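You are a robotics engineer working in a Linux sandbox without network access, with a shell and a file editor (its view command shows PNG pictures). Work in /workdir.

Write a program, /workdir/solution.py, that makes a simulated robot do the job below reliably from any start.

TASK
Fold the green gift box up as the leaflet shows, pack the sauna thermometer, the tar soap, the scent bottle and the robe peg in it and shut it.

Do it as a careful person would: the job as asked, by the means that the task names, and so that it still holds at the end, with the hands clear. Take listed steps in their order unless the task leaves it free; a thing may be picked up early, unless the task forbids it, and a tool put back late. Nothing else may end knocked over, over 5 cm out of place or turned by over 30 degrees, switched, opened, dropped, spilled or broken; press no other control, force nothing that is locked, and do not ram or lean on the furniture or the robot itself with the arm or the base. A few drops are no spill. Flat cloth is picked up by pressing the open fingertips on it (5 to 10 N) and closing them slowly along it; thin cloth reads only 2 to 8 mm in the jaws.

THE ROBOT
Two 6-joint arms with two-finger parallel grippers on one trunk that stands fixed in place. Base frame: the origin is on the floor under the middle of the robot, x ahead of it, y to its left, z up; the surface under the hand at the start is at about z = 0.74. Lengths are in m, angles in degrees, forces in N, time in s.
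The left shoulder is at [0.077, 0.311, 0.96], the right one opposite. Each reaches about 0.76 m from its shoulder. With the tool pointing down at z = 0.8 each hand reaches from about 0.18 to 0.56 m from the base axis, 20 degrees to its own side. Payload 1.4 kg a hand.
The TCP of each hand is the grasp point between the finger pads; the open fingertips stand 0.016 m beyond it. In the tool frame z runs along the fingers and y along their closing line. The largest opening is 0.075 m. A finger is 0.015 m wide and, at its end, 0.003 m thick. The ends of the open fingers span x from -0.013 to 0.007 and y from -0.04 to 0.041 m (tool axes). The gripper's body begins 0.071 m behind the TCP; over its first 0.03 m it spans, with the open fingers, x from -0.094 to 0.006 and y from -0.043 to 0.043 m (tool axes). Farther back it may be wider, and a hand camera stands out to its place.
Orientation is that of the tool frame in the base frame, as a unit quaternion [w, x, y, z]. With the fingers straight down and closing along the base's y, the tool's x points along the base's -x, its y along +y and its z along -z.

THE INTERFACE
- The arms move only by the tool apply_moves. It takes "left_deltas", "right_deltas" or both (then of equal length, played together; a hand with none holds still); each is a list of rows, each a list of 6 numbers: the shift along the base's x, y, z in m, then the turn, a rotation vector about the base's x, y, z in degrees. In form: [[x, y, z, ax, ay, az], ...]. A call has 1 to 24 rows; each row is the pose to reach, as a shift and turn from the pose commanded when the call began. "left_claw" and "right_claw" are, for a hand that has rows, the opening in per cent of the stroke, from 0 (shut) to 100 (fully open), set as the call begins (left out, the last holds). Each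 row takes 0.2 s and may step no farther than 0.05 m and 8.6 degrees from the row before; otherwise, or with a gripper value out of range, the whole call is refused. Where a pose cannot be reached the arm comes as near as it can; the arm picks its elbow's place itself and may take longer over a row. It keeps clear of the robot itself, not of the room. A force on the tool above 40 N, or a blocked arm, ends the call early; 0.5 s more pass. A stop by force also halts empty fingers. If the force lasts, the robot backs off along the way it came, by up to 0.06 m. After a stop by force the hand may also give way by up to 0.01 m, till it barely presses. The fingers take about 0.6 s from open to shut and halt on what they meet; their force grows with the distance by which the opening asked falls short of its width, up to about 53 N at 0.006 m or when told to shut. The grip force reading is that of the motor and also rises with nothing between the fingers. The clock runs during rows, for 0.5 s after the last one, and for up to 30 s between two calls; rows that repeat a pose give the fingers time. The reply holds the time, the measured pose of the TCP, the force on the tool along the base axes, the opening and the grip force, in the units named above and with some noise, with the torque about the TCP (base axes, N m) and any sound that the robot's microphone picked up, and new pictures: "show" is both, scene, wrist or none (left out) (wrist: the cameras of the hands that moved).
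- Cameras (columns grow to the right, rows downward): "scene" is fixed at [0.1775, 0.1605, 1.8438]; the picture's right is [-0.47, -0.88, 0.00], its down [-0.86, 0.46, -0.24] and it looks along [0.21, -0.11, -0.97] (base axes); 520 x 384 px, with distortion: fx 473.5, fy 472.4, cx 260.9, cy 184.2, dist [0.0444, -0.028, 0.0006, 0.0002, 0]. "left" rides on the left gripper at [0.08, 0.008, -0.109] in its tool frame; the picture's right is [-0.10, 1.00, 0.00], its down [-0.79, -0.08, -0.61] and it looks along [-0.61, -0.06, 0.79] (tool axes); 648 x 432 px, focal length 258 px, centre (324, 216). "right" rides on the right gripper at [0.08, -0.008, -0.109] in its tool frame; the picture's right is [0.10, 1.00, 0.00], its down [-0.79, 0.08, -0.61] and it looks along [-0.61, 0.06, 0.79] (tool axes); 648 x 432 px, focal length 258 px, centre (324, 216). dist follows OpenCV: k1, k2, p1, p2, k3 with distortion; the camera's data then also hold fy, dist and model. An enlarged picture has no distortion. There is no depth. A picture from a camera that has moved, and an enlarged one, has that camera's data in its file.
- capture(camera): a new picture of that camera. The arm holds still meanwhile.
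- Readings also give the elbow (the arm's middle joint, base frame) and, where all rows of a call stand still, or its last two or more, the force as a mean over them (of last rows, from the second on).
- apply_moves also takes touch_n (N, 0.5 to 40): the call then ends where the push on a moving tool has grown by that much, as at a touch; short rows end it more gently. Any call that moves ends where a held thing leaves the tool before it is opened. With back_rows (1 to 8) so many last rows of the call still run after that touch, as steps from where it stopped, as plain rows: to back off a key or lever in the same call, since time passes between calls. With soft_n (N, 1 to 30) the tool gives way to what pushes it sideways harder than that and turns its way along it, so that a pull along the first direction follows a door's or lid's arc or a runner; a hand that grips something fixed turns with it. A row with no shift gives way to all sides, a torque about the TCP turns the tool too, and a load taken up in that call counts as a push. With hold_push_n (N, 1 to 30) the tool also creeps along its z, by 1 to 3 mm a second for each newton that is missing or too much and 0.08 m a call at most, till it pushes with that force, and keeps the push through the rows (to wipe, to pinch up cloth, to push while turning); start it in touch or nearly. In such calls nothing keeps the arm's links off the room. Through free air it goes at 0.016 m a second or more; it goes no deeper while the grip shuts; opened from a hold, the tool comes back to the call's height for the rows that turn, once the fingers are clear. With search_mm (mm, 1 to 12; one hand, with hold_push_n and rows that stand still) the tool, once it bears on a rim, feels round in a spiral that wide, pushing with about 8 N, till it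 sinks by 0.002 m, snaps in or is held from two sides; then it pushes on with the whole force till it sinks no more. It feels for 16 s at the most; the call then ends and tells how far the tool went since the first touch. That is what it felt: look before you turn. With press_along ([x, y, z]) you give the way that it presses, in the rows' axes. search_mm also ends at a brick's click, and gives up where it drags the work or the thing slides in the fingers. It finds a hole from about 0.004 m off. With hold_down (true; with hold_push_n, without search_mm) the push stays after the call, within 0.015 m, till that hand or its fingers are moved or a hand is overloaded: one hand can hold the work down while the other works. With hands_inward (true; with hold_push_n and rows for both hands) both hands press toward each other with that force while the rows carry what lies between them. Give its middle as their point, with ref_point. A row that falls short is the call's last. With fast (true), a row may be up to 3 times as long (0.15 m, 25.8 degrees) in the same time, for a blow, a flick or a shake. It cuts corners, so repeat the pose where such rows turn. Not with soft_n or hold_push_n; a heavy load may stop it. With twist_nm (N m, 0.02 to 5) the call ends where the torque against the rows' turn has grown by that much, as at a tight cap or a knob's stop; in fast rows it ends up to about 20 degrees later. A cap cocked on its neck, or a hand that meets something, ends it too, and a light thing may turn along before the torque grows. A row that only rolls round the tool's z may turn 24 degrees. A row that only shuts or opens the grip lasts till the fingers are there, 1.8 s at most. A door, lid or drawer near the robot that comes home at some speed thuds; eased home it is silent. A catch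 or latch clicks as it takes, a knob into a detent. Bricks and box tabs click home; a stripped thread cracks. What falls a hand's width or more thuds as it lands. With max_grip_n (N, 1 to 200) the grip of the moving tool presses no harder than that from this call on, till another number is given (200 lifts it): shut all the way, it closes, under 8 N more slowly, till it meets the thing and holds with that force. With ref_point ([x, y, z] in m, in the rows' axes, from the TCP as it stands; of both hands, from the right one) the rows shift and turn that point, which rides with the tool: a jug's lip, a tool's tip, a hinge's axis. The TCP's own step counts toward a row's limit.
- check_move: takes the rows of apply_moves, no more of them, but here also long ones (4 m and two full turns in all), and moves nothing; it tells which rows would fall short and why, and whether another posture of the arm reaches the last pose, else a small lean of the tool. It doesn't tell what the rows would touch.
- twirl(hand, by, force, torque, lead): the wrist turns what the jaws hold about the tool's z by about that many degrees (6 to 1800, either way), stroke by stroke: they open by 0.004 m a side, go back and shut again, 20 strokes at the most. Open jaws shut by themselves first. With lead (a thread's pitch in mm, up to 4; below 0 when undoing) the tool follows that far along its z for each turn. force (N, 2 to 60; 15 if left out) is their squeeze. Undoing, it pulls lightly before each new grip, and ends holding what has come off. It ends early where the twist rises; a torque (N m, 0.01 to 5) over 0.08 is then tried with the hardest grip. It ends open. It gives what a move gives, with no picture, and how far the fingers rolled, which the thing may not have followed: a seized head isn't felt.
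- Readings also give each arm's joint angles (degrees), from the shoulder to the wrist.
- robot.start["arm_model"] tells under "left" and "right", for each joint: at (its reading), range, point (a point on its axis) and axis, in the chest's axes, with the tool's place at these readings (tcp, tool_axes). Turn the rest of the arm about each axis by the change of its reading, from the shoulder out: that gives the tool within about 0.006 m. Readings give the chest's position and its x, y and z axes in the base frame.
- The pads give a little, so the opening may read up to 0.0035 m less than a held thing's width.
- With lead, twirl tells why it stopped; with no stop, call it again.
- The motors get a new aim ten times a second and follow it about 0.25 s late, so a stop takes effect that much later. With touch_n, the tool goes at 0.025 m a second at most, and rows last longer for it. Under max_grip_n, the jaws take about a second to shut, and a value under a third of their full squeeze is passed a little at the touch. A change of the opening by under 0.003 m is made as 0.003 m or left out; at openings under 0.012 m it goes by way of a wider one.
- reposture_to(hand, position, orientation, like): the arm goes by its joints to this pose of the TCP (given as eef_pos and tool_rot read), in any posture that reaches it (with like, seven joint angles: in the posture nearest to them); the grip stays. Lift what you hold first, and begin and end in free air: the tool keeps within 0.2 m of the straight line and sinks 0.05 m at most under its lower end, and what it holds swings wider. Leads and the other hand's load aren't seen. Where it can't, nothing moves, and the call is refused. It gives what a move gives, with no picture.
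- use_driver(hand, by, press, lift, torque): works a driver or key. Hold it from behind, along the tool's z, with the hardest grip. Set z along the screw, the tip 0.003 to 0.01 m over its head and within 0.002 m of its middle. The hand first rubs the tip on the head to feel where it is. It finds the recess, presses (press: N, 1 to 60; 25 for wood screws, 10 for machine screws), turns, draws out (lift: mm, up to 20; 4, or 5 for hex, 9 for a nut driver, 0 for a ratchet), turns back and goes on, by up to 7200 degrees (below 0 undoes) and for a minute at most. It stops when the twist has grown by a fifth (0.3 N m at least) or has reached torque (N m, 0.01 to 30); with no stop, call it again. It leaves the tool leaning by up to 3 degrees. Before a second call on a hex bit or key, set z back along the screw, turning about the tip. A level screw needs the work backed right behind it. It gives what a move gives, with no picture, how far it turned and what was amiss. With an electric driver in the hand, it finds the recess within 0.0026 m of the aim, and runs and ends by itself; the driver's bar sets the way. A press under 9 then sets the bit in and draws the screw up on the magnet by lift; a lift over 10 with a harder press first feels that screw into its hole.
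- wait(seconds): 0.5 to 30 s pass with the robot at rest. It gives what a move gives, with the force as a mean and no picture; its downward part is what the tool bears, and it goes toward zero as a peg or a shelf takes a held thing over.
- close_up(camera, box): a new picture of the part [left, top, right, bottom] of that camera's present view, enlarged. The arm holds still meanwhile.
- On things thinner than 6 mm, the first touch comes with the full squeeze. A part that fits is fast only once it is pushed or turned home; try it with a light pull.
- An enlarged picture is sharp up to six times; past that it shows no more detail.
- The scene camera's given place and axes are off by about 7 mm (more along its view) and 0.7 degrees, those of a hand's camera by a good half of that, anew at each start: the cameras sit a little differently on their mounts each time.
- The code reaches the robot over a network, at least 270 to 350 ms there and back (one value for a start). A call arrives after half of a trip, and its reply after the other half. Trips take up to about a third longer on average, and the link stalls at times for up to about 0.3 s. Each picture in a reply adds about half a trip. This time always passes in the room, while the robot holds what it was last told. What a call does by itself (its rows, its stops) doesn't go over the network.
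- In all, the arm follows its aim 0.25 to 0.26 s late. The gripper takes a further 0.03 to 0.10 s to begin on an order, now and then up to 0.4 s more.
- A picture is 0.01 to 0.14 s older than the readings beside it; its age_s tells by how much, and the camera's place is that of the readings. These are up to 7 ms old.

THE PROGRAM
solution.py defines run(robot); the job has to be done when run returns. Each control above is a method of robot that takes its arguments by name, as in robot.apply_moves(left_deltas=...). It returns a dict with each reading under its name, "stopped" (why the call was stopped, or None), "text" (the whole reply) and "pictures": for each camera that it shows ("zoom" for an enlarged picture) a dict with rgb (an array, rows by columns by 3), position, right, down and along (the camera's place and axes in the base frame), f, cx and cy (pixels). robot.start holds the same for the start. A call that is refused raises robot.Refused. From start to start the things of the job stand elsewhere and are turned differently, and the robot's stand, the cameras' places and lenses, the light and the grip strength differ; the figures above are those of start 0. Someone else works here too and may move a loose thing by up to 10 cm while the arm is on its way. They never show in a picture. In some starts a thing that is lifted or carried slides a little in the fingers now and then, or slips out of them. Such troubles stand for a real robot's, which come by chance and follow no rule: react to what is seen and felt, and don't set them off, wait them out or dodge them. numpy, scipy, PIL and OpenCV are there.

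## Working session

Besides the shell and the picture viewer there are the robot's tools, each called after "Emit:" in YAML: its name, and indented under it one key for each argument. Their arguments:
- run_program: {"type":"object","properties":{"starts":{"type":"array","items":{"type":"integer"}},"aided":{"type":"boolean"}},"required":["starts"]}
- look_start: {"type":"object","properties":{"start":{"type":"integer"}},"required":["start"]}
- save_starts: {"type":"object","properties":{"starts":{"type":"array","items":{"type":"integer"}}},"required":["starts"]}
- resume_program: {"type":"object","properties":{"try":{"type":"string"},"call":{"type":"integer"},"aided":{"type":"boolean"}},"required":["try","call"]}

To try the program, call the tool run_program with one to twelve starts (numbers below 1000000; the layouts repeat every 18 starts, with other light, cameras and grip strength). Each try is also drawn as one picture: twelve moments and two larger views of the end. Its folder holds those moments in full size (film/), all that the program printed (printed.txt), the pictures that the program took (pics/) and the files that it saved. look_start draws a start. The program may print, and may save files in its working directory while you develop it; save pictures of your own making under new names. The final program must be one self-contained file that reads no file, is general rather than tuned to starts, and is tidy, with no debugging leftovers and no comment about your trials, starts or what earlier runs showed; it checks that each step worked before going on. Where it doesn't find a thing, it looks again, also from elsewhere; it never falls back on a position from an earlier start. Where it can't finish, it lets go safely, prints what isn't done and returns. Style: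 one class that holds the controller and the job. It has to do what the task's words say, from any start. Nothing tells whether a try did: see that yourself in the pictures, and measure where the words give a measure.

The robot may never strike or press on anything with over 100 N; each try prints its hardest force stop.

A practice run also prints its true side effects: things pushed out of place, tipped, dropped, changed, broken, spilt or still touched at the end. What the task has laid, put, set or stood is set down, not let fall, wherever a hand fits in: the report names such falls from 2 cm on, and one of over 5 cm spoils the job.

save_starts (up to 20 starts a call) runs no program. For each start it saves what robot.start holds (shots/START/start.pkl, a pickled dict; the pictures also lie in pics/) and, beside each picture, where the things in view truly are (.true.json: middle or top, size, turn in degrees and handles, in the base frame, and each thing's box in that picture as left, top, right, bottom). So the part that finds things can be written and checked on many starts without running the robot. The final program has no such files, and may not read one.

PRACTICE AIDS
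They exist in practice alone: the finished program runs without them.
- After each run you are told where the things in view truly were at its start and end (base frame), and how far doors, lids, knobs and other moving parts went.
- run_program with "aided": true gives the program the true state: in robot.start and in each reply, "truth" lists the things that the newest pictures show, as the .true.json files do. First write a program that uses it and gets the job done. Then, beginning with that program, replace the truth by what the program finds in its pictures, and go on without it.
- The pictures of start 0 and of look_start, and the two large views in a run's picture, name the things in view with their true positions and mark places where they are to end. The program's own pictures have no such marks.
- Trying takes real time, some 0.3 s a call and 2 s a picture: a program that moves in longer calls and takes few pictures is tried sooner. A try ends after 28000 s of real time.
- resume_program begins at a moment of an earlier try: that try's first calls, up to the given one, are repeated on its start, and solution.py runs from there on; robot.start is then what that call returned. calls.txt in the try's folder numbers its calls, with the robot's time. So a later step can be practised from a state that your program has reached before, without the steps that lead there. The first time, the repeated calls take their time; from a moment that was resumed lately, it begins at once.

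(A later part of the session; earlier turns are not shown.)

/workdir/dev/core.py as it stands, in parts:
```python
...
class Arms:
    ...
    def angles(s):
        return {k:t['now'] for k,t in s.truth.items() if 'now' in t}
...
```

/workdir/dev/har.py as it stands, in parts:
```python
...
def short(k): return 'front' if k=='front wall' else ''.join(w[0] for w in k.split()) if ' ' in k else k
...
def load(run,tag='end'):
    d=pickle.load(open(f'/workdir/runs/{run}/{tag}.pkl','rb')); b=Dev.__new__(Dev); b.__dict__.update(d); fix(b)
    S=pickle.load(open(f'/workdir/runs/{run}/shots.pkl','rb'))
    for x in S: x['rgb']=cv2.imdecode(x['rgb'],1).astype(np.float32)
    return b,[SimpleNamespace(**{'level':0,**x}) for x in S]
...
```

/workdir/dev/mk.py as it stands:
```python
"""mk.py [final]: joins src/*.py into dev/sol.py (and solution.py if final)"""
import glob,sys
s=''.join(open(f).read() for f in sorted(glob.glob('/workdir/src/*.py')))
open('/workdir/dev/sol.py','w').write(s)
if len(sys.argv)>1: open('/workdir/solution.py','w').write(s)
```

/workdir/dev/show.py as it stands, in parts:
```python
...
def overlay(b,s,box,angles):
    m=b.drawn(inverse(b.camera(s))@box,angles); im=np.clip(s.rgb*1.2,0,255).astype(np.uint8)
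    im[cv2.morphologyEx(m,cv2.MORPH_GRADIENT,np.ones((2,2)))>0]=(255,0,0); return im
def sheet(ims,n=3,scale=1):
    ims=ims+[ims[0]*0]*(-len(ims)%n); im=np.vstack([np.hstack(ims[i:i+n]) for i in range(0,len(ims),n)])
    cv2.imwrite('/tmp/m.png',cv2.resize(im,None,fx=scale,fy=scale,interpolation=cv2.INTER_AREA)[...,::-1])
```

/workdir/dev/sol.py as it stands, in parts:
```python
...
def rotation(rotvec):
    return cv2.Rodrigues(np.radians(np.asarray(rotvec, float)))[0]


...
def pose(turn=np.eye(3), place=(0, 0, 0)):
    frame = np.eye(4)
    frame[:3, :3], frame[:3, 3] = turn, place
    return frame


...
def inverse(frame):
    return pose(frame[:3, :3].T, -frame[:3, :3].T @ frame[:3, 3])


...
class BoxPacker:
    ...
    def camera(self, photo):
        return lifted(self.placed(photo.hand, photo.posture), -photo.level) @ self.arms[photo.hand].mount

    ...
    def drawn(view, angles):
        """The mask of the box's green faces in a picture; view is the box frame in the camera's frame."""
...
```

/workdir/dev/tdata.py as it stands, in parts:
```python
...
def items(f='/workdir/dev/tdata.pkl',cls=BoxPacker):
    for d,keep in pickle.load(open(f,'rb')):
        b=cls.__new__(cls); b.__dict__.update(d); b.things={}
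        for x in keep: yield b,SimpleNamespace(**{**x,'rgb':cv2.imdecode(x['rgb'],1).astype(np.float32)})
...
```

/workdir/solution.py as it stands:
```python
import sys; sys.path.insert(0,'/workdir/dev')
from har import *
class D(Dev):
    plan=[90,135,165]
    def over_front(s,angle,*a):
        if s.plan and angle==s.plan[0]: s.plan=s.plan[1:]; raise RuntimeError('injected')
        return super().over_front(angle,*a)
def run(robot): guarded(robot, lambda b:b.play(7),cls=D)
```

```bash
cd /workdir; cat src/60_lid.py dev/har.py; cat tools/sm tools/wl tools/lg
```

```text
    # ------------------------------------------------------------------ the lid

    @staticmethod
    def on_lid(back, lid, along, gap):
        """A spot off the lid's outer face with the back wall and the lid at these angles, and the way in."""
        frame = panel_frames({'back wall': back, 'lid': lid})['lid']
        return apply(frame, [0, PANELS['lid'].pivot[1] + along, -gap]), frame[:3, 2]

    def at_lid(self, place, tilt, force):
        return pushing(self.over_box(place, 0, tilt, 90), self.box[:3, :3] @ force)

    def behind_lid(self, back, lid, force=2, gap=0):
        """An aim that pushes on the lid's outer face near its end; the lower the lid, the flatter the hand."""
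        tilt = np.clip(113 - back - lid, 20, 62)
        place, inward = self.on_lid(back, lid, .132, gap + .002 + .00045 * max(0, 108 - tilt - back - lid))
        return self.at_lid(place, tilt, inward * force - Z * .7 * (back > 80))

    def raise_lid(self):
        """Gives the back wall its first fold: the right hand lifts the flap while the left holds the front wall."""
        def swing(back, force=0, flap=None):
            flap = flap or np.interp(back, (0, 55), (80, 48))
            frame = panel_frames({'back wall': back, 'flap': flap})['flap']
            return self.at_lid(apply(frame, [0, PANELS['flap'].pivot[1] + .013, CARD / 2]), 90 - back - flap,
                               rotation(X * back) @ [0, force, force])

        self.place_box('lid')
        wall = self.wall_grip('front wall')
        self.approach({L: wall, R: swing(0)[0]}, {L: .028, R: .05})
        self.move({L: [wall], R: [shift(*self.box[:3, 1] * .005) @ swing(0)[0]]}, step=.02)
        self.go(L, wall, jaw=0, grip=200, hold=2)
        self.go(R, swing(0), jaw=0, hold=4)
        self.go(R, swing(3, 1.5), *(swing(back, 2) for back in (10, 20, 35, 45, 55)), step=.025, hold=3)
        rest = swing(17, 0, 57)[0]
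        self.go(R, swing(45, 1), swing(30, 0, 55), rest, step=.025)
        self.go(R, rest, jaw=.04, grip=200, hold=3)
        self.go(R, rest @ shift(0, 0, -.04), shift(*self.box[:3, :3] @ [0, .06, .06]) @ rest)
        self.go(L, wall, wall, wall, lifted(wall, .06), jaw=.0225, step=.02)
        self.angles['back wall'] = 15

    def shut_lid(self):
        """Lowers the lid with the right hand and tucks its flap behind the front wall with the left."""
        def span(lid, force=3.5, brace=0, along=.0635, tilt=None):
            place, inward = self.on_lid(90, lid, along, .001)
            tilt = tilt or np.degrees(np.arccos((.0835 - place[1]) / STROKE))
            return pushing(self.over_box(place, 0, tilt, 90) @ shift(0, -STROKE / 2, 0),
                           self.box[:3, :3] @ (inward * force - Y * brace), apply(self.box, place))

        def before(y, z):
            return self.over_box([0, y, z], 0, 50, -90)

        def tuck(lid, flap, force=0, along=.031, gap=0):
            frame = panel_frames({'back wall': 90, 'lid': lid, 'flap': flap})['flap']
            return pushing(before(*apply(frame, [0, PANELS['flap'].pivot[1] + along, -CARD / 2 - gap])[1:]),
                           self.box[:3, :3] @ [0, force, -.2 * force])

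        behind, back, lid = self.behind_lid, self.angles['back wall'], self.angles['lid']
        start = [shift(*self.box[:3, 1] * out) @ behind(back, lid, gap=.005)[0] for out in (.08, .05, 0)]
        brace = self.over_box([0, -.083, .045], 0, 40, -90) @ shift(0, -.006, 0)
        self.approach({L: brace @ shift(0, 0, -.025), R: start[0]}, {L: .012, R: 0})
        self.move({L: [brace @ shift(0, 0, -.025), brace], R: start[1:2]})
        self.go(L, pushing(brace, [0, -3, -10]), ramp=5)
        stops = ((25, 5, 1), (40, 10, 1), (55, 15, 1.5), (70, 20, 1.5), (85, 25), (90, 34), (90, 45), (90, 56))
        self.go(R, start[2], *(behind(*stop) for stop in stops if sum(stop[:2]) > min(back + lid, 130)))
        self.go(R, span(50, 2, along=.11, tilt=30), jaw=STROKE, step=.03)
        self.go(R, span(50, along=.05, tilt=30), span(52, along=.05, tilt=40), span(54), step=.01)
        self.go(L, brace, brace @ shift(0, 0, -.03), jaw=.018, ramp=5)
        self.go(L, before(-.125, .095), jaw=0)
        self.go(R, span(60), span(68), hold=1)
        _, y, z = apply(inverse(self.box) @ self.tip(R), Y * STROKE / 2) - self.on_lid(90, 68, 0, .001)[0]
        lid = min(heading([z, -y]), 74)
        self.angles.update({'back wall': 90, 'lid': lid})
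        if lid < 61:
            raise RuntimeError('the lid has not come down')
        self.loose = ['back wall', 'lid', 'flap']
        self.go(L, tuck(lid, 35, gap=.008), tuck(lid, 50, 1), step=.008)
        for stops in (((65, 3), (80, 5)), ((95, 6.5), (112, 7.5))):
            self.move({L: [tuck(lid, *stop) for stop in stops], R: [span(68, brace=force) for _, force in stops]},
                      step=.005, hold=2)
        self.move({L: [tuck(75, 110, 7.5, .027), tuck(81, 105, 7, .018)], R: [span(76, 5, 7), span(83, 6, 6)]},
                  step=.004, hold=1)
        self.move({L: [tuck(81, 100, 0, .018), before(-.1, .07), before(-.14, .1)], R: [span(84, 6)]}, ramp=4)
        self.go(R, span(88, 8), span(90, 12), hold=2, ramp=3)
        self.go(R, span(90, 0), span(80, 0), shift(*self.box[:3, :3] @ [0, .14, .1]) @ span(80, 0)[0])
        self.angles.update({'back wall': 90, 'lid': 92, 'flap': 88})

    def close_lid(self):
        def act():
            if self.angles['back wall'] + self.angles['lid'] < 12:
                return self.raise_lid()
            return self.shut_lid()

        self.loose = ['back wall', 'lid']
        self.achieve('the lid is not shut', act, lambda: self.angles['back wall'] + self.angles['lid'] > 175, tries=6)
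"""development harness: logging, truth, checkpoints"""
import sys, pickle, time, os, traceback
sys.path.insert(0,'/workdir/dev')
from sol import *
np.set_printoptions(precision=4,suppress=True,linewidth=200,formatter={'int':str})
TN={'front wall':'front wall','wall top':'wall top','inner wall':'inner wall','back wall':'back wall','lid':'lid','lid flap':'flap'}
for a,b in (('right','near'),('left','far')):
    for k in ('side','front ear','back ear'): TN[f'{a} {k}']=f'{b} {k}'
    TN[f'{a} lid wing']=f'{b} wing'
def short(k): return 'front' if k=='front wall' else ''.join(w[0] for w in k.split()) if ' ' in k else k
class Wrap:
    def __init__(s,robot): s._r=robot; s.n=0; s.start=robot.start; s.Refused=robot.Refused; s.truth={}; s.fresh=set(); s.f=open('log.txt','w'); s.t=robot.start.get('t',0); s.note(robot.start)
    def note(s,r):
        T=r.get('truth') or []
        if T: s.fresh=set()
        for t in T: k=t['name'].replace('green gift box ',''); s.truth[k]=t; s.fresh.add(k)
        s.t=r.get('t',s.t)
    def log(s,*a): print(f'[{s.n} {s.t:.0f}s]',*a,file=s.f,flush=True)
    def __getattr__(s,k):
        f=getattr(s._r,k)
        def g(**a):
            s.n+=1; r=f(**a); s.note(r)
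            if k in('apply_moves','wait','reposture_to'):
                ex=[l for l in r['text'].split('\n') if not l.startswith(('t:','left_','right_','chest','left joints','right joints','stops so far'))]
                if ex: s.log('TEXT',ex,'rows',len(a.get('left_deltas',a.get('right_deltas',[]))),where())
            return r
        return g
def where(): return '>'.join(f'{f.name}:{f.lineno}' for f in traceback.extract_stack() if f.filename.endswith('sol.py') and f.name not in('send','move','go','run','attempt','insist'))
class Dev(BoxPacker):
    def __init__(s,robot,src=None):
        w=Wrap(robot); s.shots=[]; s.W=np.eye(4)
        if src:
            d=pickle.load(open(f'/workdir/runs/{src}.pkl','rb')); w.n=d.pop('_n'); t=d.pop('_truth'); t.update(w.truth); w.truth=t
            s.__dict__.update(d); s.robot=w; fix(s)
        else: super().__init__(w)
    def log(s,*a): s.robot.log(*a)
    def mark(s,tag):
        d={k:v for k,v in s.__dict__.items() if k not in('robot','shots')}; d['_n']=s.robot.n; d['_truth']=s.robot.truth
        d['reply']={k:v for k,v in s.reply.items() if k!='pictures'}
        pickle.dump(d,open(tag+'.pkl','wb')); s.log('MARK',tag)
    def tangles(s):
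        o={}
        for k,v in TN.items():
            if s.mirrored: v=v.replace('near','@').replace('far','near').replace('@','far')
            if k in s.robot.truth: o[v]=s.robot.truth[k]['now']
        return o
    def tbox(s,raw=False):
        T=s.robot.truth; b=T['green gift box']; ang={v:T[k]['now'] for k,v in TN.items() if k in T}; F=panel_frames(ang)
        P=[[0,0]];Q=[b['centre'][:2]]; B=on_table(*b['centre'][:2],b['yaw'])
        for k,v in TN.items():
            if k in s.robot.fresh and 'ear' not in k and 'wing' not in k:
                P.append(apply(F[v],PANELS[v].pivot)[:2]); Q.append(T[k]['pivot'][:2])
        if len(P)>2:
            P=np.array(P);Q=np.array(Q); p=P-P.mean(0);q=Q-Q.mean(0); a=heading([(p*q).sum(),(p[:,0]*q[:,1]-p[:,1]*q[:,0]).sum()])
            B=on_table(*(Q.mean(0)-rotation(Z*a)[:2,:2]@P.mean(0)),a)
        if s.mirrored: B=MIRROR@B@np.diag([-1.,1,1,1])
        return B if raw else s.W@B
    def tthing(s,k):
        t=s.robot.truth[k]; T=pose(rotation(Z*t['yaw']),t['centre'])
        return s.W@s.flip@T@s.flip
    def align(s): s.W=s.box@inverse(s.tbox(True)); s.log('align',s.W[:2,3]*1000,round(heading(s.W[:,0]),2))
    def photo(s,hand,level=0):
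        p=super().photo(hand,level); aided=bool(s.robot.truth)
        s.shots.append(dict(level=level,hand=hand,rgb=cv2.imencode('.jpg',np.clip(p.rgb+.5,0,255).astype(np.uint8),[cv2.IMWRITE_JPEG_QUALITY,97,cv2.IMWRITE_JPEG_SAMPLING_FACTOR,cv2.IMWRITE_JPEG_SAMPLING_FACTOR_444])[1],posture=p.posture,where=where(),n=s.robot.n,cam=s.camera(p),box=s.box,angles=dict(s.angles),loose=list(s.loose),
            goal=s.goal(hand),tip=s.tip(hand),dq=p.posture[0]+s.arms[hand].offset-s.arms[hand].joints,lean=s.arms[hand].lean,width=s.arms[hand].width,
            **(dict(tbox=s.tbox(True),tangles=s.tangles(),truth=dict(s.robot.truth),fresh=set(s.robot.fresh)) if aided else {})))
        return p
    USE_TRUTH=False
    def state(s,a=None):
        a=a or s.tangles(); B=s.tbox()
        return f"box {B[0,3]:.3f},{B[1,3]:.3f},{heading(B[:,0])%360:.0f} "+' '.join(f'{short(k)}={v:.0f}' for k,v in a.items() if abs(v)>.5)
    def trace(s,tag):
        if s.robot.truth: s.log(tag,s.state(),'e',*[((s.tip(h)-s.goal(h))[:3,3]@s.box[:3,:3]*1000).round().astype(int) for h in (L,R)])
    watch=None
    def send(s,paths,options):
        try: super().send(paths,options)
        finally:
            if 'travel' not in where():
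                w=where().split('>'); w=(['dev:0']+[x for x in w if x and not x.startswith(('go_front','step','<lambda','achieve','hold_down','lift_off'))])[-1]; extra=''
                if s.robot.truth and s.box is not None:
                    a=s.tangles(); old=getattr(s,'was',{}); s.was=a
                    extra=' '.join(f'{short(k)}={v:.0f}' for k,v in a.items() if abs(v-old.get(k,0))>1.5 or k in (s.watch or ()))+' b'+str((inverse(s.box)@s.tbox())[:2,3].__mul__(1000).round().astype(int))
                s.log('~',w[:4]+w.split(':')[1][-2:],extra,*[f"{h[0]}{((s.tip(h)-s.goal(h))[:3,3]@s.box[:3,:3]*1000).round().astype(int)}w{s.arms[h].width*1000:.0f}F{np.linalg.norm(s.reply[s.arms[h].name+'_contact_force']):.0f}" for h in paths if s.box is not None])
    def note(s,t): s.log('TROUBLE',t,'|','>'.join(f'{f.name}:{f.lineno}' for f in traceback.extract_tb(t.__traceback__)))
    def calibrate(s,photos,most):
        r=super().calibrate(photos,most); e=np.sort(s.last_errors); s.log('cal',len(e),r,e[[len(e)//2,-2,-1]].round(1))
        if s.robot.truth: s.align()
        return r
    clicks=0; loose=[]
    def measure(s,photos,names):
        before=s.box; super().measure(photos,names); aided=bool(s.robot.truth)
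        if not aided:
            if names!=(): s.log('seen',f"{s.box[0,3]:.3f},{s.box[1,3]:.3f},{heading(s.box[:,0])%360:.0f}",' '.join(f'{short(k)}={v:.0f}' for k,v in s.angles.items() if k in names))
            return
        d=inverse(s.tbox())@s.box; a=s.tangles(); e=f'{d[0,3]*1000:.0f},{d[1,3]*1000:.0f},{heading(d[:,0]):.1f}'
        if names==():
            if np.linalg.norm(d[:2,3])>.004: s.log('check err',e)
            if s.USE_TRUTH: s.box=s.tbox()
            return
        last=getattr(s,'shown',{}); s.shown=a; B=s.tbox()
        s.log(f'seen {B[0,3]:.3f},{B[1,3]:.3f},{heading(B[:,0])%360:.0f} e{e}',' '.join(f'{short(k)}={v:.0f}'+(f'({s.angles[k]-v:+.0f})' if abs(s.angles[k]-v)>2.5 else '') for k,v in a.items() if k in names and (abs(v-last.get(k,0))>2 or abs(s.angles[k]-v)>3.5)))
        if s.USE_TRUTH: s.box=s.tbox(); s.angles.update(a)
    def find_thing(s,name,photos,*around):
        F=super().find_thing(name,photos,*around); e=''
        if F is not None and name in s.robot.truth: d=inverse(s.tthing(name))@F; e=f"err {d[0,3]*1000:.0f},{d[1,3]*1000:.0f},{heading(d[:,0]):.0f} at {F[0,3]:.2f},{F[1,3]:.2f} tilt {s.robot.truth[name]['tilt']}"
        s.log('thing',name[-6:],len(photos),f'{s.last_score:.2f}',e); return F
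    def slip(s,name,hand,grip):
        v=super().slip(name,hand,grip); s.log('slip',round(s.last_score,2),(v@s.box[:3,:3]*1000).round(1)); return v
    def play(s,last=99,first=None):
        first=getattr(s,'step',0) if first is None else first
        for i,step in enumerate(s.steps()):
            if first<=i<=last: s.step=i; s.insist(step); s.step=i+1; s.mark(f's{i}')
    def save(s):
        s.mark('end')
        pickle.dump(s.shots,open('shots.pkl','wb'))
def fix(b):
    for p in getattr(b,'overview',[]): p.__dict__.setdefault('level',0)
    for a in b.arms.values(): a.limits[2,0]=LEAST_ELBOW
def load(run,tag='end'):
    d=pickle.load(open(f'/workdir/runs/{run}/{tag}.pkl','rb')); b=Dev.__new__(Dev); b.__dict__.update(d); fix(b)
    S=pickle.load(open(f'/workdir/runs/{run}/shots.pkl','rb'))
    for x in S: x['rgb']=cv2.imdecode(x['rgb'],1).astype(np.float32)
    return b,[SimpleNamespace(**{'level':0,**x}) for x in S]
def source(robot):
    import glob,re
    t=robot.start['t']
    if t<1: return None
    for f in sorted(glob.glob('/workdir/runs/*/log.txt'))[::-1]:
        for m in list(re.finditer(r'^\[\d+ (\d+)s\] MARK (\w+)',open(f).read(),re.M))[::-1]:
            if abs(int(m[1])-t)<3:
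                p=f[14:-7]+m[2]; r=pickle.load(open(f'/workdir/runs/{p}.pkl','rb'))['reply']
                if all(np.abs(np.subtract(r[k],robot.start[k])).max()<.002 for k in('left_eef_pos','right_eef_pos')): return p
    raise Exception('no checkpoint')
def guarded(robot,job,src=None,cls=Dev):
    src=src or source(robot)
    b=cls(robot,src)
    try: job(b)
    except Exception: b.log(traceback.format_exc()); print(traceback.format_exc().split('\n')[-2])
    finally: b.save()
#!/bin/bash
# sm [run prefix] : one-glance summary
r=${1:-$(ls /workdir/runs | tail -1 | cut -c1-3)}
for d in /workdir/runs/${r}*; do echo "== $(basename $d) $(grep MARK $d/log.txt | sed 's/\[\([0-9]*\) .*MARK \(.*\)/\2@\1/' | tr '\n' ' ')"; grep "TROUBLE\|Unfinished\|Error\|thud\|crack" $d/log.txt | grep -v "^  " | sed 's/achieve:[0-9]*>//g; s/attempt:[0-9]*>//g; s/<lambda>:[0-9]*>//g; s/>go:[0-9]*//; s/>move:[0-9]*>send:[0-9]*//; s/; the commanded pose is now the measured one//' | cut -c1-${W:-170} | head -${N:-8}; done
#!/bin/bash
# wl run from to : watch lines between two call numbers
awk -v a=$2 -v b=$3 '{n=substr($1,2)+0} n>=a && n<=b' /workdir/runs/$1/log.txt | sed 's/ [0-9]*s\] ~//; s/^\[//; s/achieve:[0-9]*>//g; s/  */ /g' | cut -c1-${W:-170}
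#!/bin/bash
# lg [run prefix] : compact logs of the last run
r=${1:-$(ls /workdir/runs | tail -1 | cut -c1-3)}
for d in /workdir/runs/${r}*; do echo "== $(basename $d)"; grep -v "^  \|Traceback\|^$\| align \|MARK\|${T:-\] ~ }" $d/log.txt | sed 's/array//g; s/achieve:[0-9]*>//g; s/<lambda>:[0-9]*>//g; s/>go:[0-9]*//; s/>move:[0-9]*>send:[0-9]*//; s/out of reach, approached as far as the arm can: //' | grep -v "${V:-ZZZZ}" | cut -c1-${W:-200} | tail -${N:-70}; grep MARK $d/log.txt | sed 's/\[\([0-9]*\) .*MARK \(.*\)/\2@\1/' | tr '\n' ' '; echo; done
```

```bash
cd /workdir; tools/wl 118_start230 262 600 | cut -c1-150
```

```text
265 nip:41 b[0 1] l[2 0 -3]w74F24
266 nip:42 b[0 0] l[3 -1 -2]w72F25
267 nip:43 b[0 -1] l[2 -2 -2]w70F24
268 nip:45 wt=28 iw=14 b[0 -1] l[1 -5 -1]w59F16
269 nip:47 wt=8 iw=-0 b[0 0] l[0 0 1]w74F2
274 651s] seen 0.406,0.050,176 e-0,-1,-0.0 wt=8 iw=-0(+6)
277 hook20 b[0 1] r[3 -1 2]w0F22
278 hook21 front=2 wt=12 iw=2 b[0 1] l[1 2 4]w75F3
279 hook22 front=58 wt=20 iw=7 b[0 1] l[-1 1 0]w75F3
280 lift40 front=26 wt=11 iw=2 b[0 1] l[0 0 0]w74F4
281 lift41 b[1 1] r[2 0 0]w0F2
286 684s] seen 0.406,0.051,176 e-1,-1,-0.1 front=26 wt=11 iw=2(+4)
289 rais53 b[1 1] r[2 -1 1]w0F23
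290 rais54 front=80 wt=19 iw=7 b[1 1] l[-1 8 6]w0F3
291 rais56 front=91 wt=24 iw=10 b[1 1] l[0 9 3]w0F4
292 rais57 wt=42 iw=14 nfe=92 b[1 1] l[-1 7 2]w46F6
293 rais59 wt=58 b[1 1] l[-1 5 -1]w46F6
293 703s] TROUBLE injected | attempt:1820>act:1715>raise_front:1659>over_front:6
294 let_64 iw=11 b[1 1] l[0 0 -1]w66F3
295 let_67 front=50 wt=29 iw=2 nfe=91 b[1 1] l[0 0 1]w66F2
296 let_64 b[1 2] r[-1 -8 7]w20F5
297 let_67 fbe=85 b[1 2] r[0 0 1]w20F2
305 727s] seen 0.406,0.050,176 e-0,-3,-0.3 front=50(-3) wt=29(+93) iw=2(+62)
307 736s] check err 5,1,0.4
308 hook20 b[0 3] r[4 -1 2]w0F23
309 hook21 front=54 b[0 3] l[2 7 -2]w75F2
310 hook22 front=90 b[0 3] l[2 3 1]w75F6
311 rais66 front=89 b[0 3] l[3 3 0]w75F5
312 rais66 b[0 3] l[2 4 3]w66F3
313 rais66 front=90 b[0 3] l[2 4 3]w54F2
314 rais66 wt=25 b[0 3] l[2 6 7]w46F5
315 rais66 wt=32 b[0 3] l[1 5 12]w46F7
316 roll78 front=88 wt=44 iw=7 b[0 3] l[1 5 12]w46F6
317 754s] TEXT ['stopped in row 1 (left hand): the held thing left the tool; the commanded pose is now the measured one'] rows 1 <genexpr>:1828>fold_f
317 roll78 front=58 wt=28 iw=2 b[1 12] l[0 0 0]w40F0
320 roll78 b[1 14] r[3 -1 2]w0F22
321 roll78 front=60 b[0 14] l[1 -7 4]w40F4
321 759s] TROUBLE injected | attempt:1820>act:1716>roll_front:1678>over_front:6
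322 let_64 front=53 b[0 14] l[0 -4 3]w60F3
323 let_67 b[1 14] l[1 -2 2]w60F4
324 let_64 fbe=81 b[0 14] r[2 -9 7]w20F3
325 let_67 fbe=78 b[0 14] r[0 0 2]w20F3
333 783s] seen 0.405,0.039,176 e-1,-0,-0.2 front=51(-4) wt=29(+96) iw=2(+58)
336 shif37 b[1 0] l[0 -1 0]w30F3
337 shif38 ns=90 b[-1 2] l[1 -1 -2]w2F1
338 shif39 b[-1 -8] l[-1 1 1]w2F3
339 shif41 b[-3 3] l[-2 -1 2]w28F4
340 shif42 b[-3 3] l[-1 -3 2]w28F2
345 812s] seen 0.407,0.047,176 e0,-2,-0.2 wt=29(+96) iw=2(+55)
347 819s] check err 5,0,0.4
348 hook20 b[0 3] r[3 -1 1]w0F23
349 hook21 front=54 b[0 3] l[3 7 -3]w75F2
350 hook22 front=90 b[0 3] l[3 2 1]w75F6
351 rais66 b[0 3] l[3 2 0]w75F3
352 rais66 b[0 3] l[2 3 3]w64F2
353 rais66 b[0 3] l[3 4 3]w56F6
354 rais66 wt=22 b[0 3] l[2 5 6]w45F7
355 rais66 wt=29 b[0 3] l[1 4 12]w44F8
356 835s] TEXT ['stopped in row 3 (left hand): the held thing left the tool; the commanded pose is now the measured one'] rows 3 <genexpr>:1828>fold_f
356 roll78 front=57 b[0 17] l[0 0 0]w43F1
359 roll78 b[0 18] r[3 -1 2]w0F19
360 roll78 b[0 18] l[1 -6 1]w43F5
361 roll78 b[0 18] l[2 -6 -1]w40F6
362 roll78 b[0 18] l[2 -7 1]w34F5
363 roll78 front=59 b[0 18] l[1 -5 3]w29F2
363 844s] TROUBLE injected | attempt:1820>act:1716>roll_front:1681>over_front:6
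364 let_64 front=53 b[0 17] l[0 -4 1]w49F1
365 let_67 b[0 18] l[0 -5 0]w49F2
366 let_64 b[0 18] r[0 -9 7]w20F3
367 let_67 b[0 18] r[1 -1 0]w20F2
375 869s] seen 0.406,0.031,176 e0,-1,-0.1 wt=29(+101) iw=3(+54)
378 shif37 b[0 1] l[-1 -1 0]w30F1
379 shif38 b[-2 1] l[0 -2 -2]w2F3
380 shif39 b[-1 -15] l[-1 0 1]w2F4
381 shif41 b[-3 4] l[-1 -1 1]w28F3
382 shif42 b[-3 4] l[-1 -2 1]w28F2
387 898s] seen 0.408,0.046,176 e0,-3,-0.2 wt=29(+98) iw=3(+53)
389 905s] check err 4,0,0.4
390 hook20 b[0 3] r[4 -1 1]w0F22
391 hook21 front=55 b[0 2] l[4 7 -3]w75F4
392 hook22 front=90 b[0 2] l[3 2 1]w75F7
393 rais66 b[0 3] l[3 3 0]w75F4
394 rais66 b[0 2] l[3 4 3]w64F4
395 rais66 b[0 2] l[2 4 3]w54F3
396 rais66 wt=25 b[0 2] l[2 6 7]w46F4
397 rais66 wt=32 b[0 2] l[1 5 12]w46F8
398 roll78 wt=44 iw=7 b[0 3] l[0 5 12]w46F8
399 923s] TEXT ['stopped in row 1 (left hand): the held thing left the tool; the commanded pose is now the measured one'] rows 1 <genexpr>:1828>fold_f
399 roll78 front=58 wt=28 iw=2 b[0 15] l[0 0 0]w42F2
400 924s] TEXT ['stopped (left hand): the held thing left the tool; the commanded pose is now the measured one'] rows 0 <genexpr>:1828>fold_front:1719
402 roll78 b[0 16] r[3 -2 2]w0F20
403 roll78 b[0 16] l[1 -4 2]w42F2
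404 roll78 b[0 16] l[2 -7 0]w34F7
405 roll78 b[0 16] l[2 -6 2]w27F2
406 933s] TEXT ['stopped in row 3 (left hand): the held thing left the tool; the commanded pose is now the measured one'] rows 3 <genexpr>:1828>fold_f
406 roll81 front=58 b[0 17] l[0 0 0]w18F2
409 roll81 front=55 b[0 18] r[2 -2 2]w0F18
410 roll81 front=54 wt=31 b[0 18] l[4 -13 2]w18F4
411 roll82 front=84 wt=11 iw=-3 b[0 18] l[4 5 11]w3F6
412 roll84 front=74 wt=9 b[0 18] l[4 4 4]w3F3
413 roll85 front=84 b[0 18] l[5 8 6]w3F9
414 roll86 front=91 wt=14 nfe=92 b[0 17] l[5 11 6]w4F16
415 roll87 front=59 wt=27 iw=2 b[0 18] l[1 -2 0]w17F5
416 roll84 front=75 wt=6 iw=-2 b[0 17] l[1 5 3]w2F5
417 roll85 front=86 b[0 17] l[0 8 4]w2F11
418 roll86 front=92 wt=11 nfe=115 ffe=115 b[0 17] l[1 12 5]w3F17
419 roll87 front=61 wt=21 iw=1 nfe=91 ffe=93 b[0 17] l[1 -2 0]w16F5
420 roll84 front=76 wt=5 iw=-1 b[0 16] l[0 5 3]w2F5
421 roll85 front=87 b[0 16] l[0 9 4]w2F12
422 roll86 front=92 wt=10 nfe=115 ffe=116 b[0 16] l[1 11 5]w3F16
423 roll87 front=61 wt=22 iw=2 nfe=91 ffe=93 b[0 16] l[0 -2 0]w16F4
424 roll84 front=76 wt=5 iw=-1 b[-1 16] l[0 4 4]w2F5
425 roll85 front=87 b[-1 16] l[-1 8 4]w2F9
426 roll86 front=92 wt=11 nfe=120 ffe=120 b[-1 16] l[0 11 5]w3F16
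427 roll87 front=61 wt=22 iw=2 nfe=91 ffe=93 b[-1 16] l[0 -2 -1]w16F1
428 roll90 b[-1 16] l[1 -4 1]w24F4
429 roll91 front=62 b[-1 16] l[0 -3 -1]w24F1
430 roll92 b[-1 17] r[1 -1 -1]w0F4
435 984s] seen 0.408,0.031,175 e-1,-1,-0.2 wt=22(+120) iw=2(+43)
437 994s] check err 5,2,0.2
438 shif37 front=52 b[1 1] l[0 -1 0]w30F2
439 shif38 ns=90 b[-2 2] l[0 -2 -2]w2F2
440 shif39 b[0 -14] l[-2 -1 1]w2F4
441 shif41 b[-4 3] l[-2 -1 1]w28F4
442 shif42 b[-4 3] l[-2 -3 1]w28F3
447 1014s] seen 0.409,0.046,176 e-0,-1,-0.2 wt=22(+91) iw=2(+81)
450 nip:41 front=0 wt=5 b[-2 19] l[3 -3 -3]w75F25
451 nip:42 wt=2 b[-3 18] l[4 -5 -3]w73F25
452 nip:43 b[-3 17] l[3 -5 -2]w70F25
453 nip:45 b[-3 15] l[2 -4 -2]w56F19
454 nip:47 front=13 wt=11 b[-3 16] l[1 -2 0]w75F3
459 1044s] seen 0.411,0.031,177 e-1,-0,-0.1 front=13(-3) wt=11(+8)
462 hook20 b[1 1] r[4 -1 1]w0F21
463 hook21 front=20 wt=15 b[1 1] l[3 14 5]w75F5
464 hook22 front=60 wt=23 b[1 1] l[1 4 3]w75F3
465 lift40 front=24 wt=18 b[1 1] l[1 -1 0]w75F3
466 lift41 b[1 1] r[2 -3 0]w0F3
471 1076s] seen 0.411,0.031,177 e-1,-1,-0.2 front=24 wt=18(-11) iw=2(+15)
473 1084s] check err 3,2,0.4
474 shif37 b[1 1] l[0 -1 0]w30F1
475 shif38 b[-1 1] l[0 -2 -2]w2F2
476 shif39 b[4 -16] l[-1 -1 1]w2F4
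477 shif41 b[-3 2] l[-1 -1 1]w28F4
478 shif42 b[-3 2] l[-2 -2 1]w28F2
483 1104s] seen 0.408,0.048,176 e-1,-1,-0.2 wt=18(-9) iw=2(+14)
485 1111s] check err 5,-2,-0.1
486 rais53 b[1 1] r[3 -1 2]w0F22
487 rais54 front=81 wt=29 iw=5 b[0 1] l[0 7 4]w0F4
488 rais56 front=90 wt=36 iw=7 b[1 1] l[0 10 1]w0F5
489 rais57 wt=50 iw=11 b[1 1] l[-1 9 -1]w46F6
490 rais59 wt=57 b[1 1] l[0 5 1]w47F8
491 rais59 wt=72 b[1 1] l[-1 3 -1]w47F9
492 roll78 front=86 wt=95 fs=90 ffe=91 b[1 1] l[0 -3 -4]w43F6
493 roll78 iw=19 b[1 1] l[-1 -1 2]w40F8
494 roll78 wt=92 iw=37 b[1 1] l[-1 -3 2]w35F6
495 roll78 wt=97 iw=49 b[1 1] l[-1 -2 2]w27F7
496 roll81 iw=62 b[1 1] l[0 -1 3]w20F7
497 roll82 wt=78 iw=90 b[1 1] l[0 1 4]w14F4
498 roll84 wt=67 iw=109 b[1 1] l[-1 0 0]w12F8
499 roll85 wt=70 b[1 1] l[0 0 0]w8F8
500 1139s] TEXT ['heard: click, click'] rows 4 <genexpr>:1828>fold_front:1719>act:1716>roll_front:1686>go_front:1595
500 roll86 wt=80 iw=100 b[1 1] l[1 -1 0]w11F16
501 roll87 iw=98 b[1 1] l[-1 0 1]w16F5
502 roll90 b[1 1] l[0 -1 1]w24F4
503 roll91 b[1 1] l[1 -1 0]w24F4
504 roll92 b[1 1] r[2 -1 2]w0F3
509 1156s] seen 0.408,0.048,176 e-0,-0,-0.1 front=90 wt=81(+19) iw=98(-10)
511 1165s] check err 5,-1,0.0
512 pres98 wt=87 iw=92 b[0 0] l[3 -1 -2]w0F22
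513 pres99 b[0 0] l[3 -2 0]w0F3
516 1175s] seen 0.408,0.048,176 e0,0,-0.0 
516 1175s] MARK s7
516 1175s] MARK end
```

```bash
cd /workdir; tools/wl 117_start230 262 330 | cut -c1-150; echo; tools/wl 117_start224 60 140 | cut -c1-200
```

```text
262 624s] seen 0.406,0.049,176 e-0,-1,0.0 ns=92 nfe=91(-6) ffe=93(-4)
262 624s] MARK s6
265 nip:25 b[0 1] l[2 0 -3]w74F24
266 nip:26 b[0 0] l[3 -1 -2]w72F25
267 nip:27 b[0 -2] l[3 -2 -2]w70F25
268 nip:29 wt=27 iw=14 b[0 -1] l[1 -5 0]w58F17
269 nip:31 wt=8 iw=-0 b[1 0] l[0 0 1]w75F2
272 646s] seen 0.406,0.050,176 e-0,-1,-0.1 wt=8(-3) iw=-0(+7)
275 hook93 b[0 1] r[4 1 0]w0F23
276 hook94 b[0 1] l[0 -1 1]w75F6
277 hook95 front=57 wt=20 iw=8 b[0 1] l[-1 2 2]w75F4
278 lift13 front=26 wt=11 iw=2 b[0 1] l[1 0 1]w75F3
279 lift14 b[0 1] r[2 -1 0]w0F3
282 672s] seen 0.405,0.051,176 e-1,-1,-0.1 front=25 wt=11(-4) iw=2(+7)
285 rais31 b[1 1] r[3 -1 2]w0F23
286 rais32 front=79 wt=19 iw=7 b[1 1] l[-1 7 6]w0F5
287 rais34 front=91 wt=23 iw=10 b[1 1] l[-1 8 3]w0F5
288 rais35 wt=41 iw=14 nfe=92 b[1 1] l[0 7 3]w46F5
289 roll48 wt=57 b[1 1] l[-1 5 -1]w46F6
290 roll48 wt=69 b[1 1] l[-1 3 -1]w46F7
291 roll48 wt=73 iw=28 b[1 1] l[-1 0 -1]w44F6
292 roll48 front=83 wt=86 iw=30 ffe=91 b[1 1] l[-1 -3 3]w40F7
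293 roll48 wt=81 iw=43 b[1 1] l[-2 -4 8]w36F9
294 roll48 front=87 iw=65 b[1 1] l[-1 -3 6]w27F8
295 699s] TEXT ['stopped in row 2 (left hand): the held thing left the tool; the commanded pose is now the measured one'] rows 2 <genexpr>:1798>fold_f
295 roll51 front=88 wt=83 iw=77 b[1 1] l[0 0 0]w19F1
295 699s] TROUBLE stopped in row 2 (left hand): the held thing left the tool; the commanded pose is now the measured one | attempt:1790>act:1686>roll_
296 let_64 front=86 wt=78 iw=65 b[1 2] l[1 0 1]w38F2
297 let_67 front=50 wt=47 iw=41 b[1 2] l[2 -3 -1]w38F2
298 let_64 fbe=85 b[1 4] r[-2 -3 4]w20F2
299 let_67 b[1 4] r[2 4 -3]w20F3
305 716s] seen 0.405,0.047,176 e1,45,-0.0 front=50(-32) wt=47(-36) iw=41(-27)
307 723s] check err -5,0,-1.1
307 723s] TROUBLE the box is not where it was | attempt:1790><lambda>:1230>shift_box:1220>approach:1236>check_box:1020
308 let_64 b[-1 -45] l[1 0 0]w50F2
309 let_67 b[-1 -45] l[0 -1 1]w50F2
310 let_64 b[-1 -45] r[1 2 1]w75F3
311 let_67 b[-1 -45] r[2 1 2]w75F3
317 740s] seen 0.405,0.047,176 e-1,3,-0.0 front=50(-4) wt=47(-36) iw=41(-18)
319 746s] check err 3,4,0.0
320 rais31 b[1 -3] r[4 0 1]w0F23
321 rais32 b[1 -3] l[-1 15 4]w0F7
322 rais34 b[1 -3] l[2 11 -4]w0F6
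323 rais35 front=34 wt=49 iw=44 b[0 -2] l[1 10 -6]w46F3
324 roll48 front=22 b[0 -2] l[4 -1 -11]w46F3
325 roll48 front=16 b[0 -3] l[6 -11 -14]w46F6
326 roll48 b[0 -3] l[8 -17 -13]w43F4
327 roll48 wt=45 iw=41 b[0 -3] l[8 -23 -12]w43F3
328 roll48 b[0 -3] l[10 -29 -9]w37F4
329 roll48 front=12 wt=46 iw=42 b[0 -3] l[9 -32 -6]w27F3
330 roll51 front=7 wt=50 iw=46 b[0 -3] l[9 -29 -5]w18F3

65 138s] cal 20 20 [2.5 4.5 5.1]
65 138s] align [14.59 0.4459] -0.6
65 138s] cal 20 20 [2.5 4.5 5. ]
65 138s] align [14.807 0.4931] -0.62
65 138s] cal 20 20 [2.4 4.5 5. ]
65 138s] align [14.8036 0.4828] -0.62
65 138s] thing ometer 10 0.87 err -0,-7,-0 at 0.54,0.31 tilt 0
65 138s] thing r soap 10 0.86 err 8,-0,-0 at 0.36,0.33 tilt 0
65 138s] thing bottle 10 0.89 err 1,6,1 at 0.45,-0.39 tilt 0
65 138s] thing be peg 10 0.87 err 8,-2,103 at 0.25,-0.27 tilt 0
65 138s] MARK s0
67 171s] thing bottle 1 0.91 err 0,4,-0 at 0.45,-0.39 tilt 0
68 carr97 b[0 0] r[0 -1 -1]w58F1
69 carr98 b[0 0] r[1 -2 -3]w31F2
70 carr03 b[0 0] r[1 -3 -1]w31F2
72 181s] slip 0.81 [-1.8 -0.5 0. ]
73 set_19 b[0 0] r[0 -1 0]w31F1
74 set_23 b[0 0] r[1 -2 0]w31F4
75 set_24 b[0 0] r[1 -1 -1]w41F1
76 set_25 b[0 0] r[1 0 1]w41F5
77 brin56 b[0 0] r[1 -1 0]w75F1
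78 190s] thing bottle 1 0.91 err -0,5,0 at 0.44,-0.44 tilt 0
80 196s] thing ometer 1 0.90 err 2,-6,0 at 0.54,0.30 tilt 0
81 carr97 b[0 0] l[1 -1 0]w75F6
82 carr98 b[0 0] l[2 0 -3]w51F4
83 carr03 b[0 0] l[1 0 -1]w51F2
85 208s] slip 0.84 [-6.8 -1.9 0. ]
86 set_19 b[0 0] l[2 -2 -3]w51F1
87 set_23 b[0 0] l[2 -3 0]w51F4
88 set_24 b[0 0] l[2 -3 0]w61F1
89 set_25 b[0 0] l[1 -2 0]w61F4
90 brin56 b[0 0] l[2 -2 -1]w75F2
91 217s] thing ometer 1 0.90 err 1,-7,-0 at 0.44,0.46 tilt 0
93 222s] thing be peg 1 0.88 err 3,-0,103 at 0.26,-0.26 tilt 0
94 carr97 b[0 0] r[2 -3 0]w54F1
95 carr98 b[0 0] r[2 -3 -2]w31F2
96 carr03 b[0 0] r[0 -3 2]w31F1
98 232s] slip 0.57 [0. 0. 0.]
99 set_19 b[0 0] r[1 -1 -1]w31F2
100 set_23 b[0 0] r[1 -2 1]w31F6
101 set_24 b[0 0] r[1 -2 -1]w40F2
102 set_25 b[0 0] r[-1 0 1]w40F3
103 brin56 b[0 0] r[0 -1 2]w75F2
104 241s] thing be peg 1 0.83 err 5,3,132 at 0.30,-0.44 tilt 0
106 246s] thing r soap 1 0.91 err 4,-2,-0 at 0.37,0.33 tilt 0
107 carr97 b[0 0] l[1 0 15]w71F13
108 carr98 b[0 0] l[0 1 1]w0F2
108 254s] TROUBLE the tar soap is not in the fingers | attempt:1790><lambda>:1378>bring:1355>carry:1300
109 let_64 b[0 0] l[-1 0 -1]w20F2
110 let_67 b[0 0] l[1 0 3]w20F3
111 let_64 b[0 0] r[-2 -2 2]w75F1
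112 let_67 b[0 0] r[0 -3 1]w75F2
117 270s] thing r soap 1 0.53 
132 291s] thing r soap 10 0.60 
```

```bash
cd /workdir; cat dev/show.py dev/meas.py | cut -c1-260; cat tools/py
```

```text
from har import *
def overlay(b,s,box,angles):
    m=b.drawn(inverse(b.camera(s))@box,angles); im=np.clip(s.rgb*1.2,0,255).astype(np.uint8)
    im[cv2.morphologyEx(m,cv2.MORPH_GRADIENT,np.ones((2,2)))>0]=(255,0,0); return im
def sheet(ims,n=3,scale=1):
    ims=ims+[ims[0]*0]*(-len(ims)%n); im=np.vstack([np.hstack(ims[i:i+n]) for i in range(0,len(ims),n)])
    cv2.imwrite('/tmp/m.png',cv2.resize(im,None,fx=scale,fy=scale,interpolation=cv2.INTER_AREA)[...,::-1])
"""offline test of measure on saved observe photos"""
from har import *
def cases(run,kind='observe'):
    b,S=load(run); S=[s for s in S if hasattr(s,'tbox') and kind in s.where]
    if kind=='observe': return b,[(S[i],S[i+1]) for i in range(0,len(S)-1,2)]
    return b,[(s,) for s in S]
def test(run,kind='observe',show=True,every=1):
    b,C=cases(run,kind); out=[]
    for ph in C[::every]:
        s=ph[-1]; b.box=s.box; b.angles=dict(s.angles); T=b.W@s.tbox
        names=getattr(s,'loose',None)
        if names is None: names=[k for k in PANELS if k in s.tangles and abs(s.angles[k]-s.tangles[k])>1.5]
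        if kind!='observe': names=()
        t0=time.time(); BoxPacker.measure(b,ph,names); d=inverse(T)@b.box
        e={k:b.angles[k]-s.tangles[k] for k in PANELS if k in names and k in s.tangles}
        out.append((d[0,3]*1000,d[1,3]*1000,heading(d[:,0]),e,s.tangles))
        if show: print(s.n,f'{time.time()-t0:.1f}s {d[0,3]*1000:.1f},{d[1,3]*1000:.1f},{heading(d[:,0]):.1f}',' '.join(f'{short(k)}{s.tangles[k]:.0f}{v:+.0f}' for k,v in e.items() if abs(v)>1.5))
    return out
if __name__=='__main__':
    for r in sys.argv[1:]: print(r); test(r)
#!/bin/bash
PYTHONPATH=/workdir/dev:/workdir/tools:$PYTHONPATH python3 "$@" 2>&1 | sed 's/np.float64//g; s/np.int64//g; s/np.float32//g; s/array//g'
```

```bash
cd /workdir; python3 dev/mk.py; cat > /tmp/a.py <<'E'
from show import *
b,S=load('118_start230')
ph=[s for s in S if 297<s.n<=305]
print([(s.n,s.hand) for s in ph])
ims=[]
for s in ph:
    T=b.W@s.tbox
    a=overlay(b,s,T,{**s.angles,**s.tangles})
    w={**s.angles,**s.tangles,'front wall':47,'wall top':122,'inner wall':64}
    c=overlay(b,s,T,w)
    ims+= [np.clip(s.rgb*1.2,0,255).astype(np.uint8)[:320],a[:320],c[:320]]
sheet(ims,3,1)
E
tools/py /tmp/a.py
```

```text
[(302, 'left'), (303, 'right'), (305, 'left')]
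```

View /tmp/m.png

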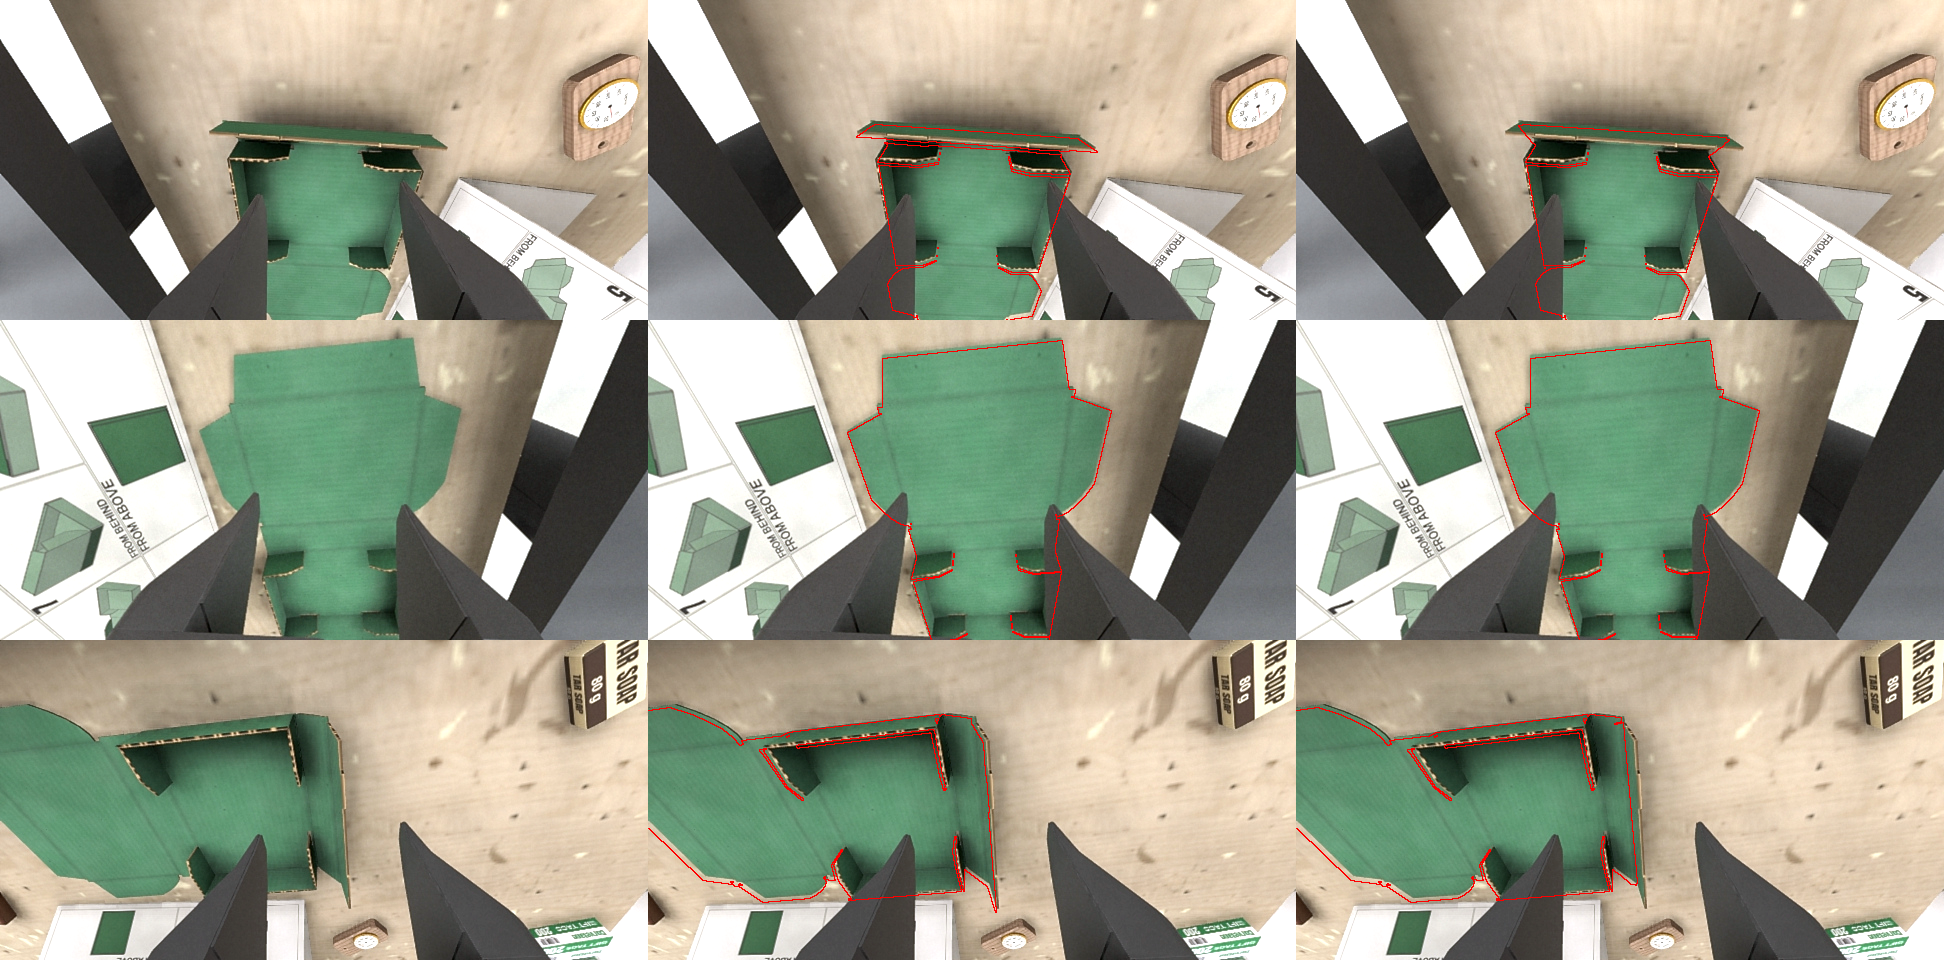

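```bash
cd /workdir; cat > /tmp/a.py <<'E'
from show import *
b,S=load('118_start230')
ph=[s for s in S if 297<s.n<=305]
s=ph[-1]; b.box=s.box; b.angles=dict(s.angles); print({short(k):round(v) for k,v in b.angles.items()}, inverse(b.W@s.tbox)@b.box)
views=[inverse(b.camera(p))@b.box for p in ph]; ev=list(map(b.evidence,ph))
def cover(v):
    move=pose(rotation(Z*v[2]/2.5),(*v[:2]/1000,0)); a={**b.angles,**dict(zip(FRONT,v[3:]))}
    return np.array([im[b.drawn(vw@move,a)>0].sum() for vw,im in zip(views,ev)])
def climb(v,steps):
    best=cover(v).sum()
    for st,w,sg in product(steps,np.eye(6),(1,-1)):
        while (c:=cover(v+sg*st*w).sum())>best: v,best=v+sg*st*w,c
    return v,best,cover(v)
t=time.time()
for a in ([50,29,2],[47,122,64],[48,12,12],[48,24,24],[27,10,2]):
    v=np.array([0,0,0,*a],float); print(a,cover(v).sum(),*climb(v,(8,4,2,1)))
print(time.time()-t)
for f in range(42,58,2): print(f,[int(cover(np.array([0,0,0,f,c,c*.3])).sum()-60000) for c in range(0,50,6)])
E
tools/py /tmp/a.py
```

```text
{'floor': 0, 'front': 25, 'wt': 9, 'iw': 6, 'bw': 0, 'lid': 0, 'flap': 0, 'ns': 92, 'nfe': 85, 'nbe': 92, 'nw': 0, 'fs': 90, 'ffe': 89, 'fbe': 89, 'fw': 0} [[ 1.      0.0053  0.     -0.0009]
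 [-0.0053  1.      0.     -0.0019]
 [ 0.      0.      1.      0.    ]
 [ 0.      0.      0.      1.    ]]
[50, 29, 2] 113614.98 [ 2.  0.  0. 50. 30. -2.] 115386.56 [21991.14 45714.78 47680.64]
[47, 122, 64] 113254.84 [  2.   1.   1.  43. 120.  86.] 114875.516 [21449.518 46438.805 46987.2  ]
[48, 12, 12] 111564.3 [ 2.  1.  1. 48. 24.  8.] 115888.32 [21958.934 46438.805 47490.586]
[48, 24, 24] 112127.336 [ 2.  5.  1. 40. 21. 23.] 115974.02 [21680.008 47322.78  46971.234]
[27, 10, 2] 95081.91 [ 2.  2.  1. 47. 18.  2.] 113168.07 [21274.57  46638.844 45254.656]
0.7757680416107178
42 [39582, 42353, 45485, 48726, 51548, 51676, 53240, 51933, 51635]
44 [40854, 43814, 46978, 50312, 51111, 53733, 52515, 51928, 51950]
46 [42186, 45224, 48500, 51783, 52100, 54046, 52357, 51992, 51777]
48 [43543, 46659, 49931, 51595, 53861, 52854, 51891, 51771, 51492]
50 [44996, 48200, 51584, 51885, 53805, 51658, 51239, 50878, 50897]
52 [46561, 49758, 51578, 52831, 52146, 50747, 50672, 50298, 50302]
54 [48034, 51336, 51212, 52890, 50880, 50192, 49691, 49490, 49788]
56 [49529, 51514, 51809, 51409, 49831, 49476, 49155, 48980, 49068]
```

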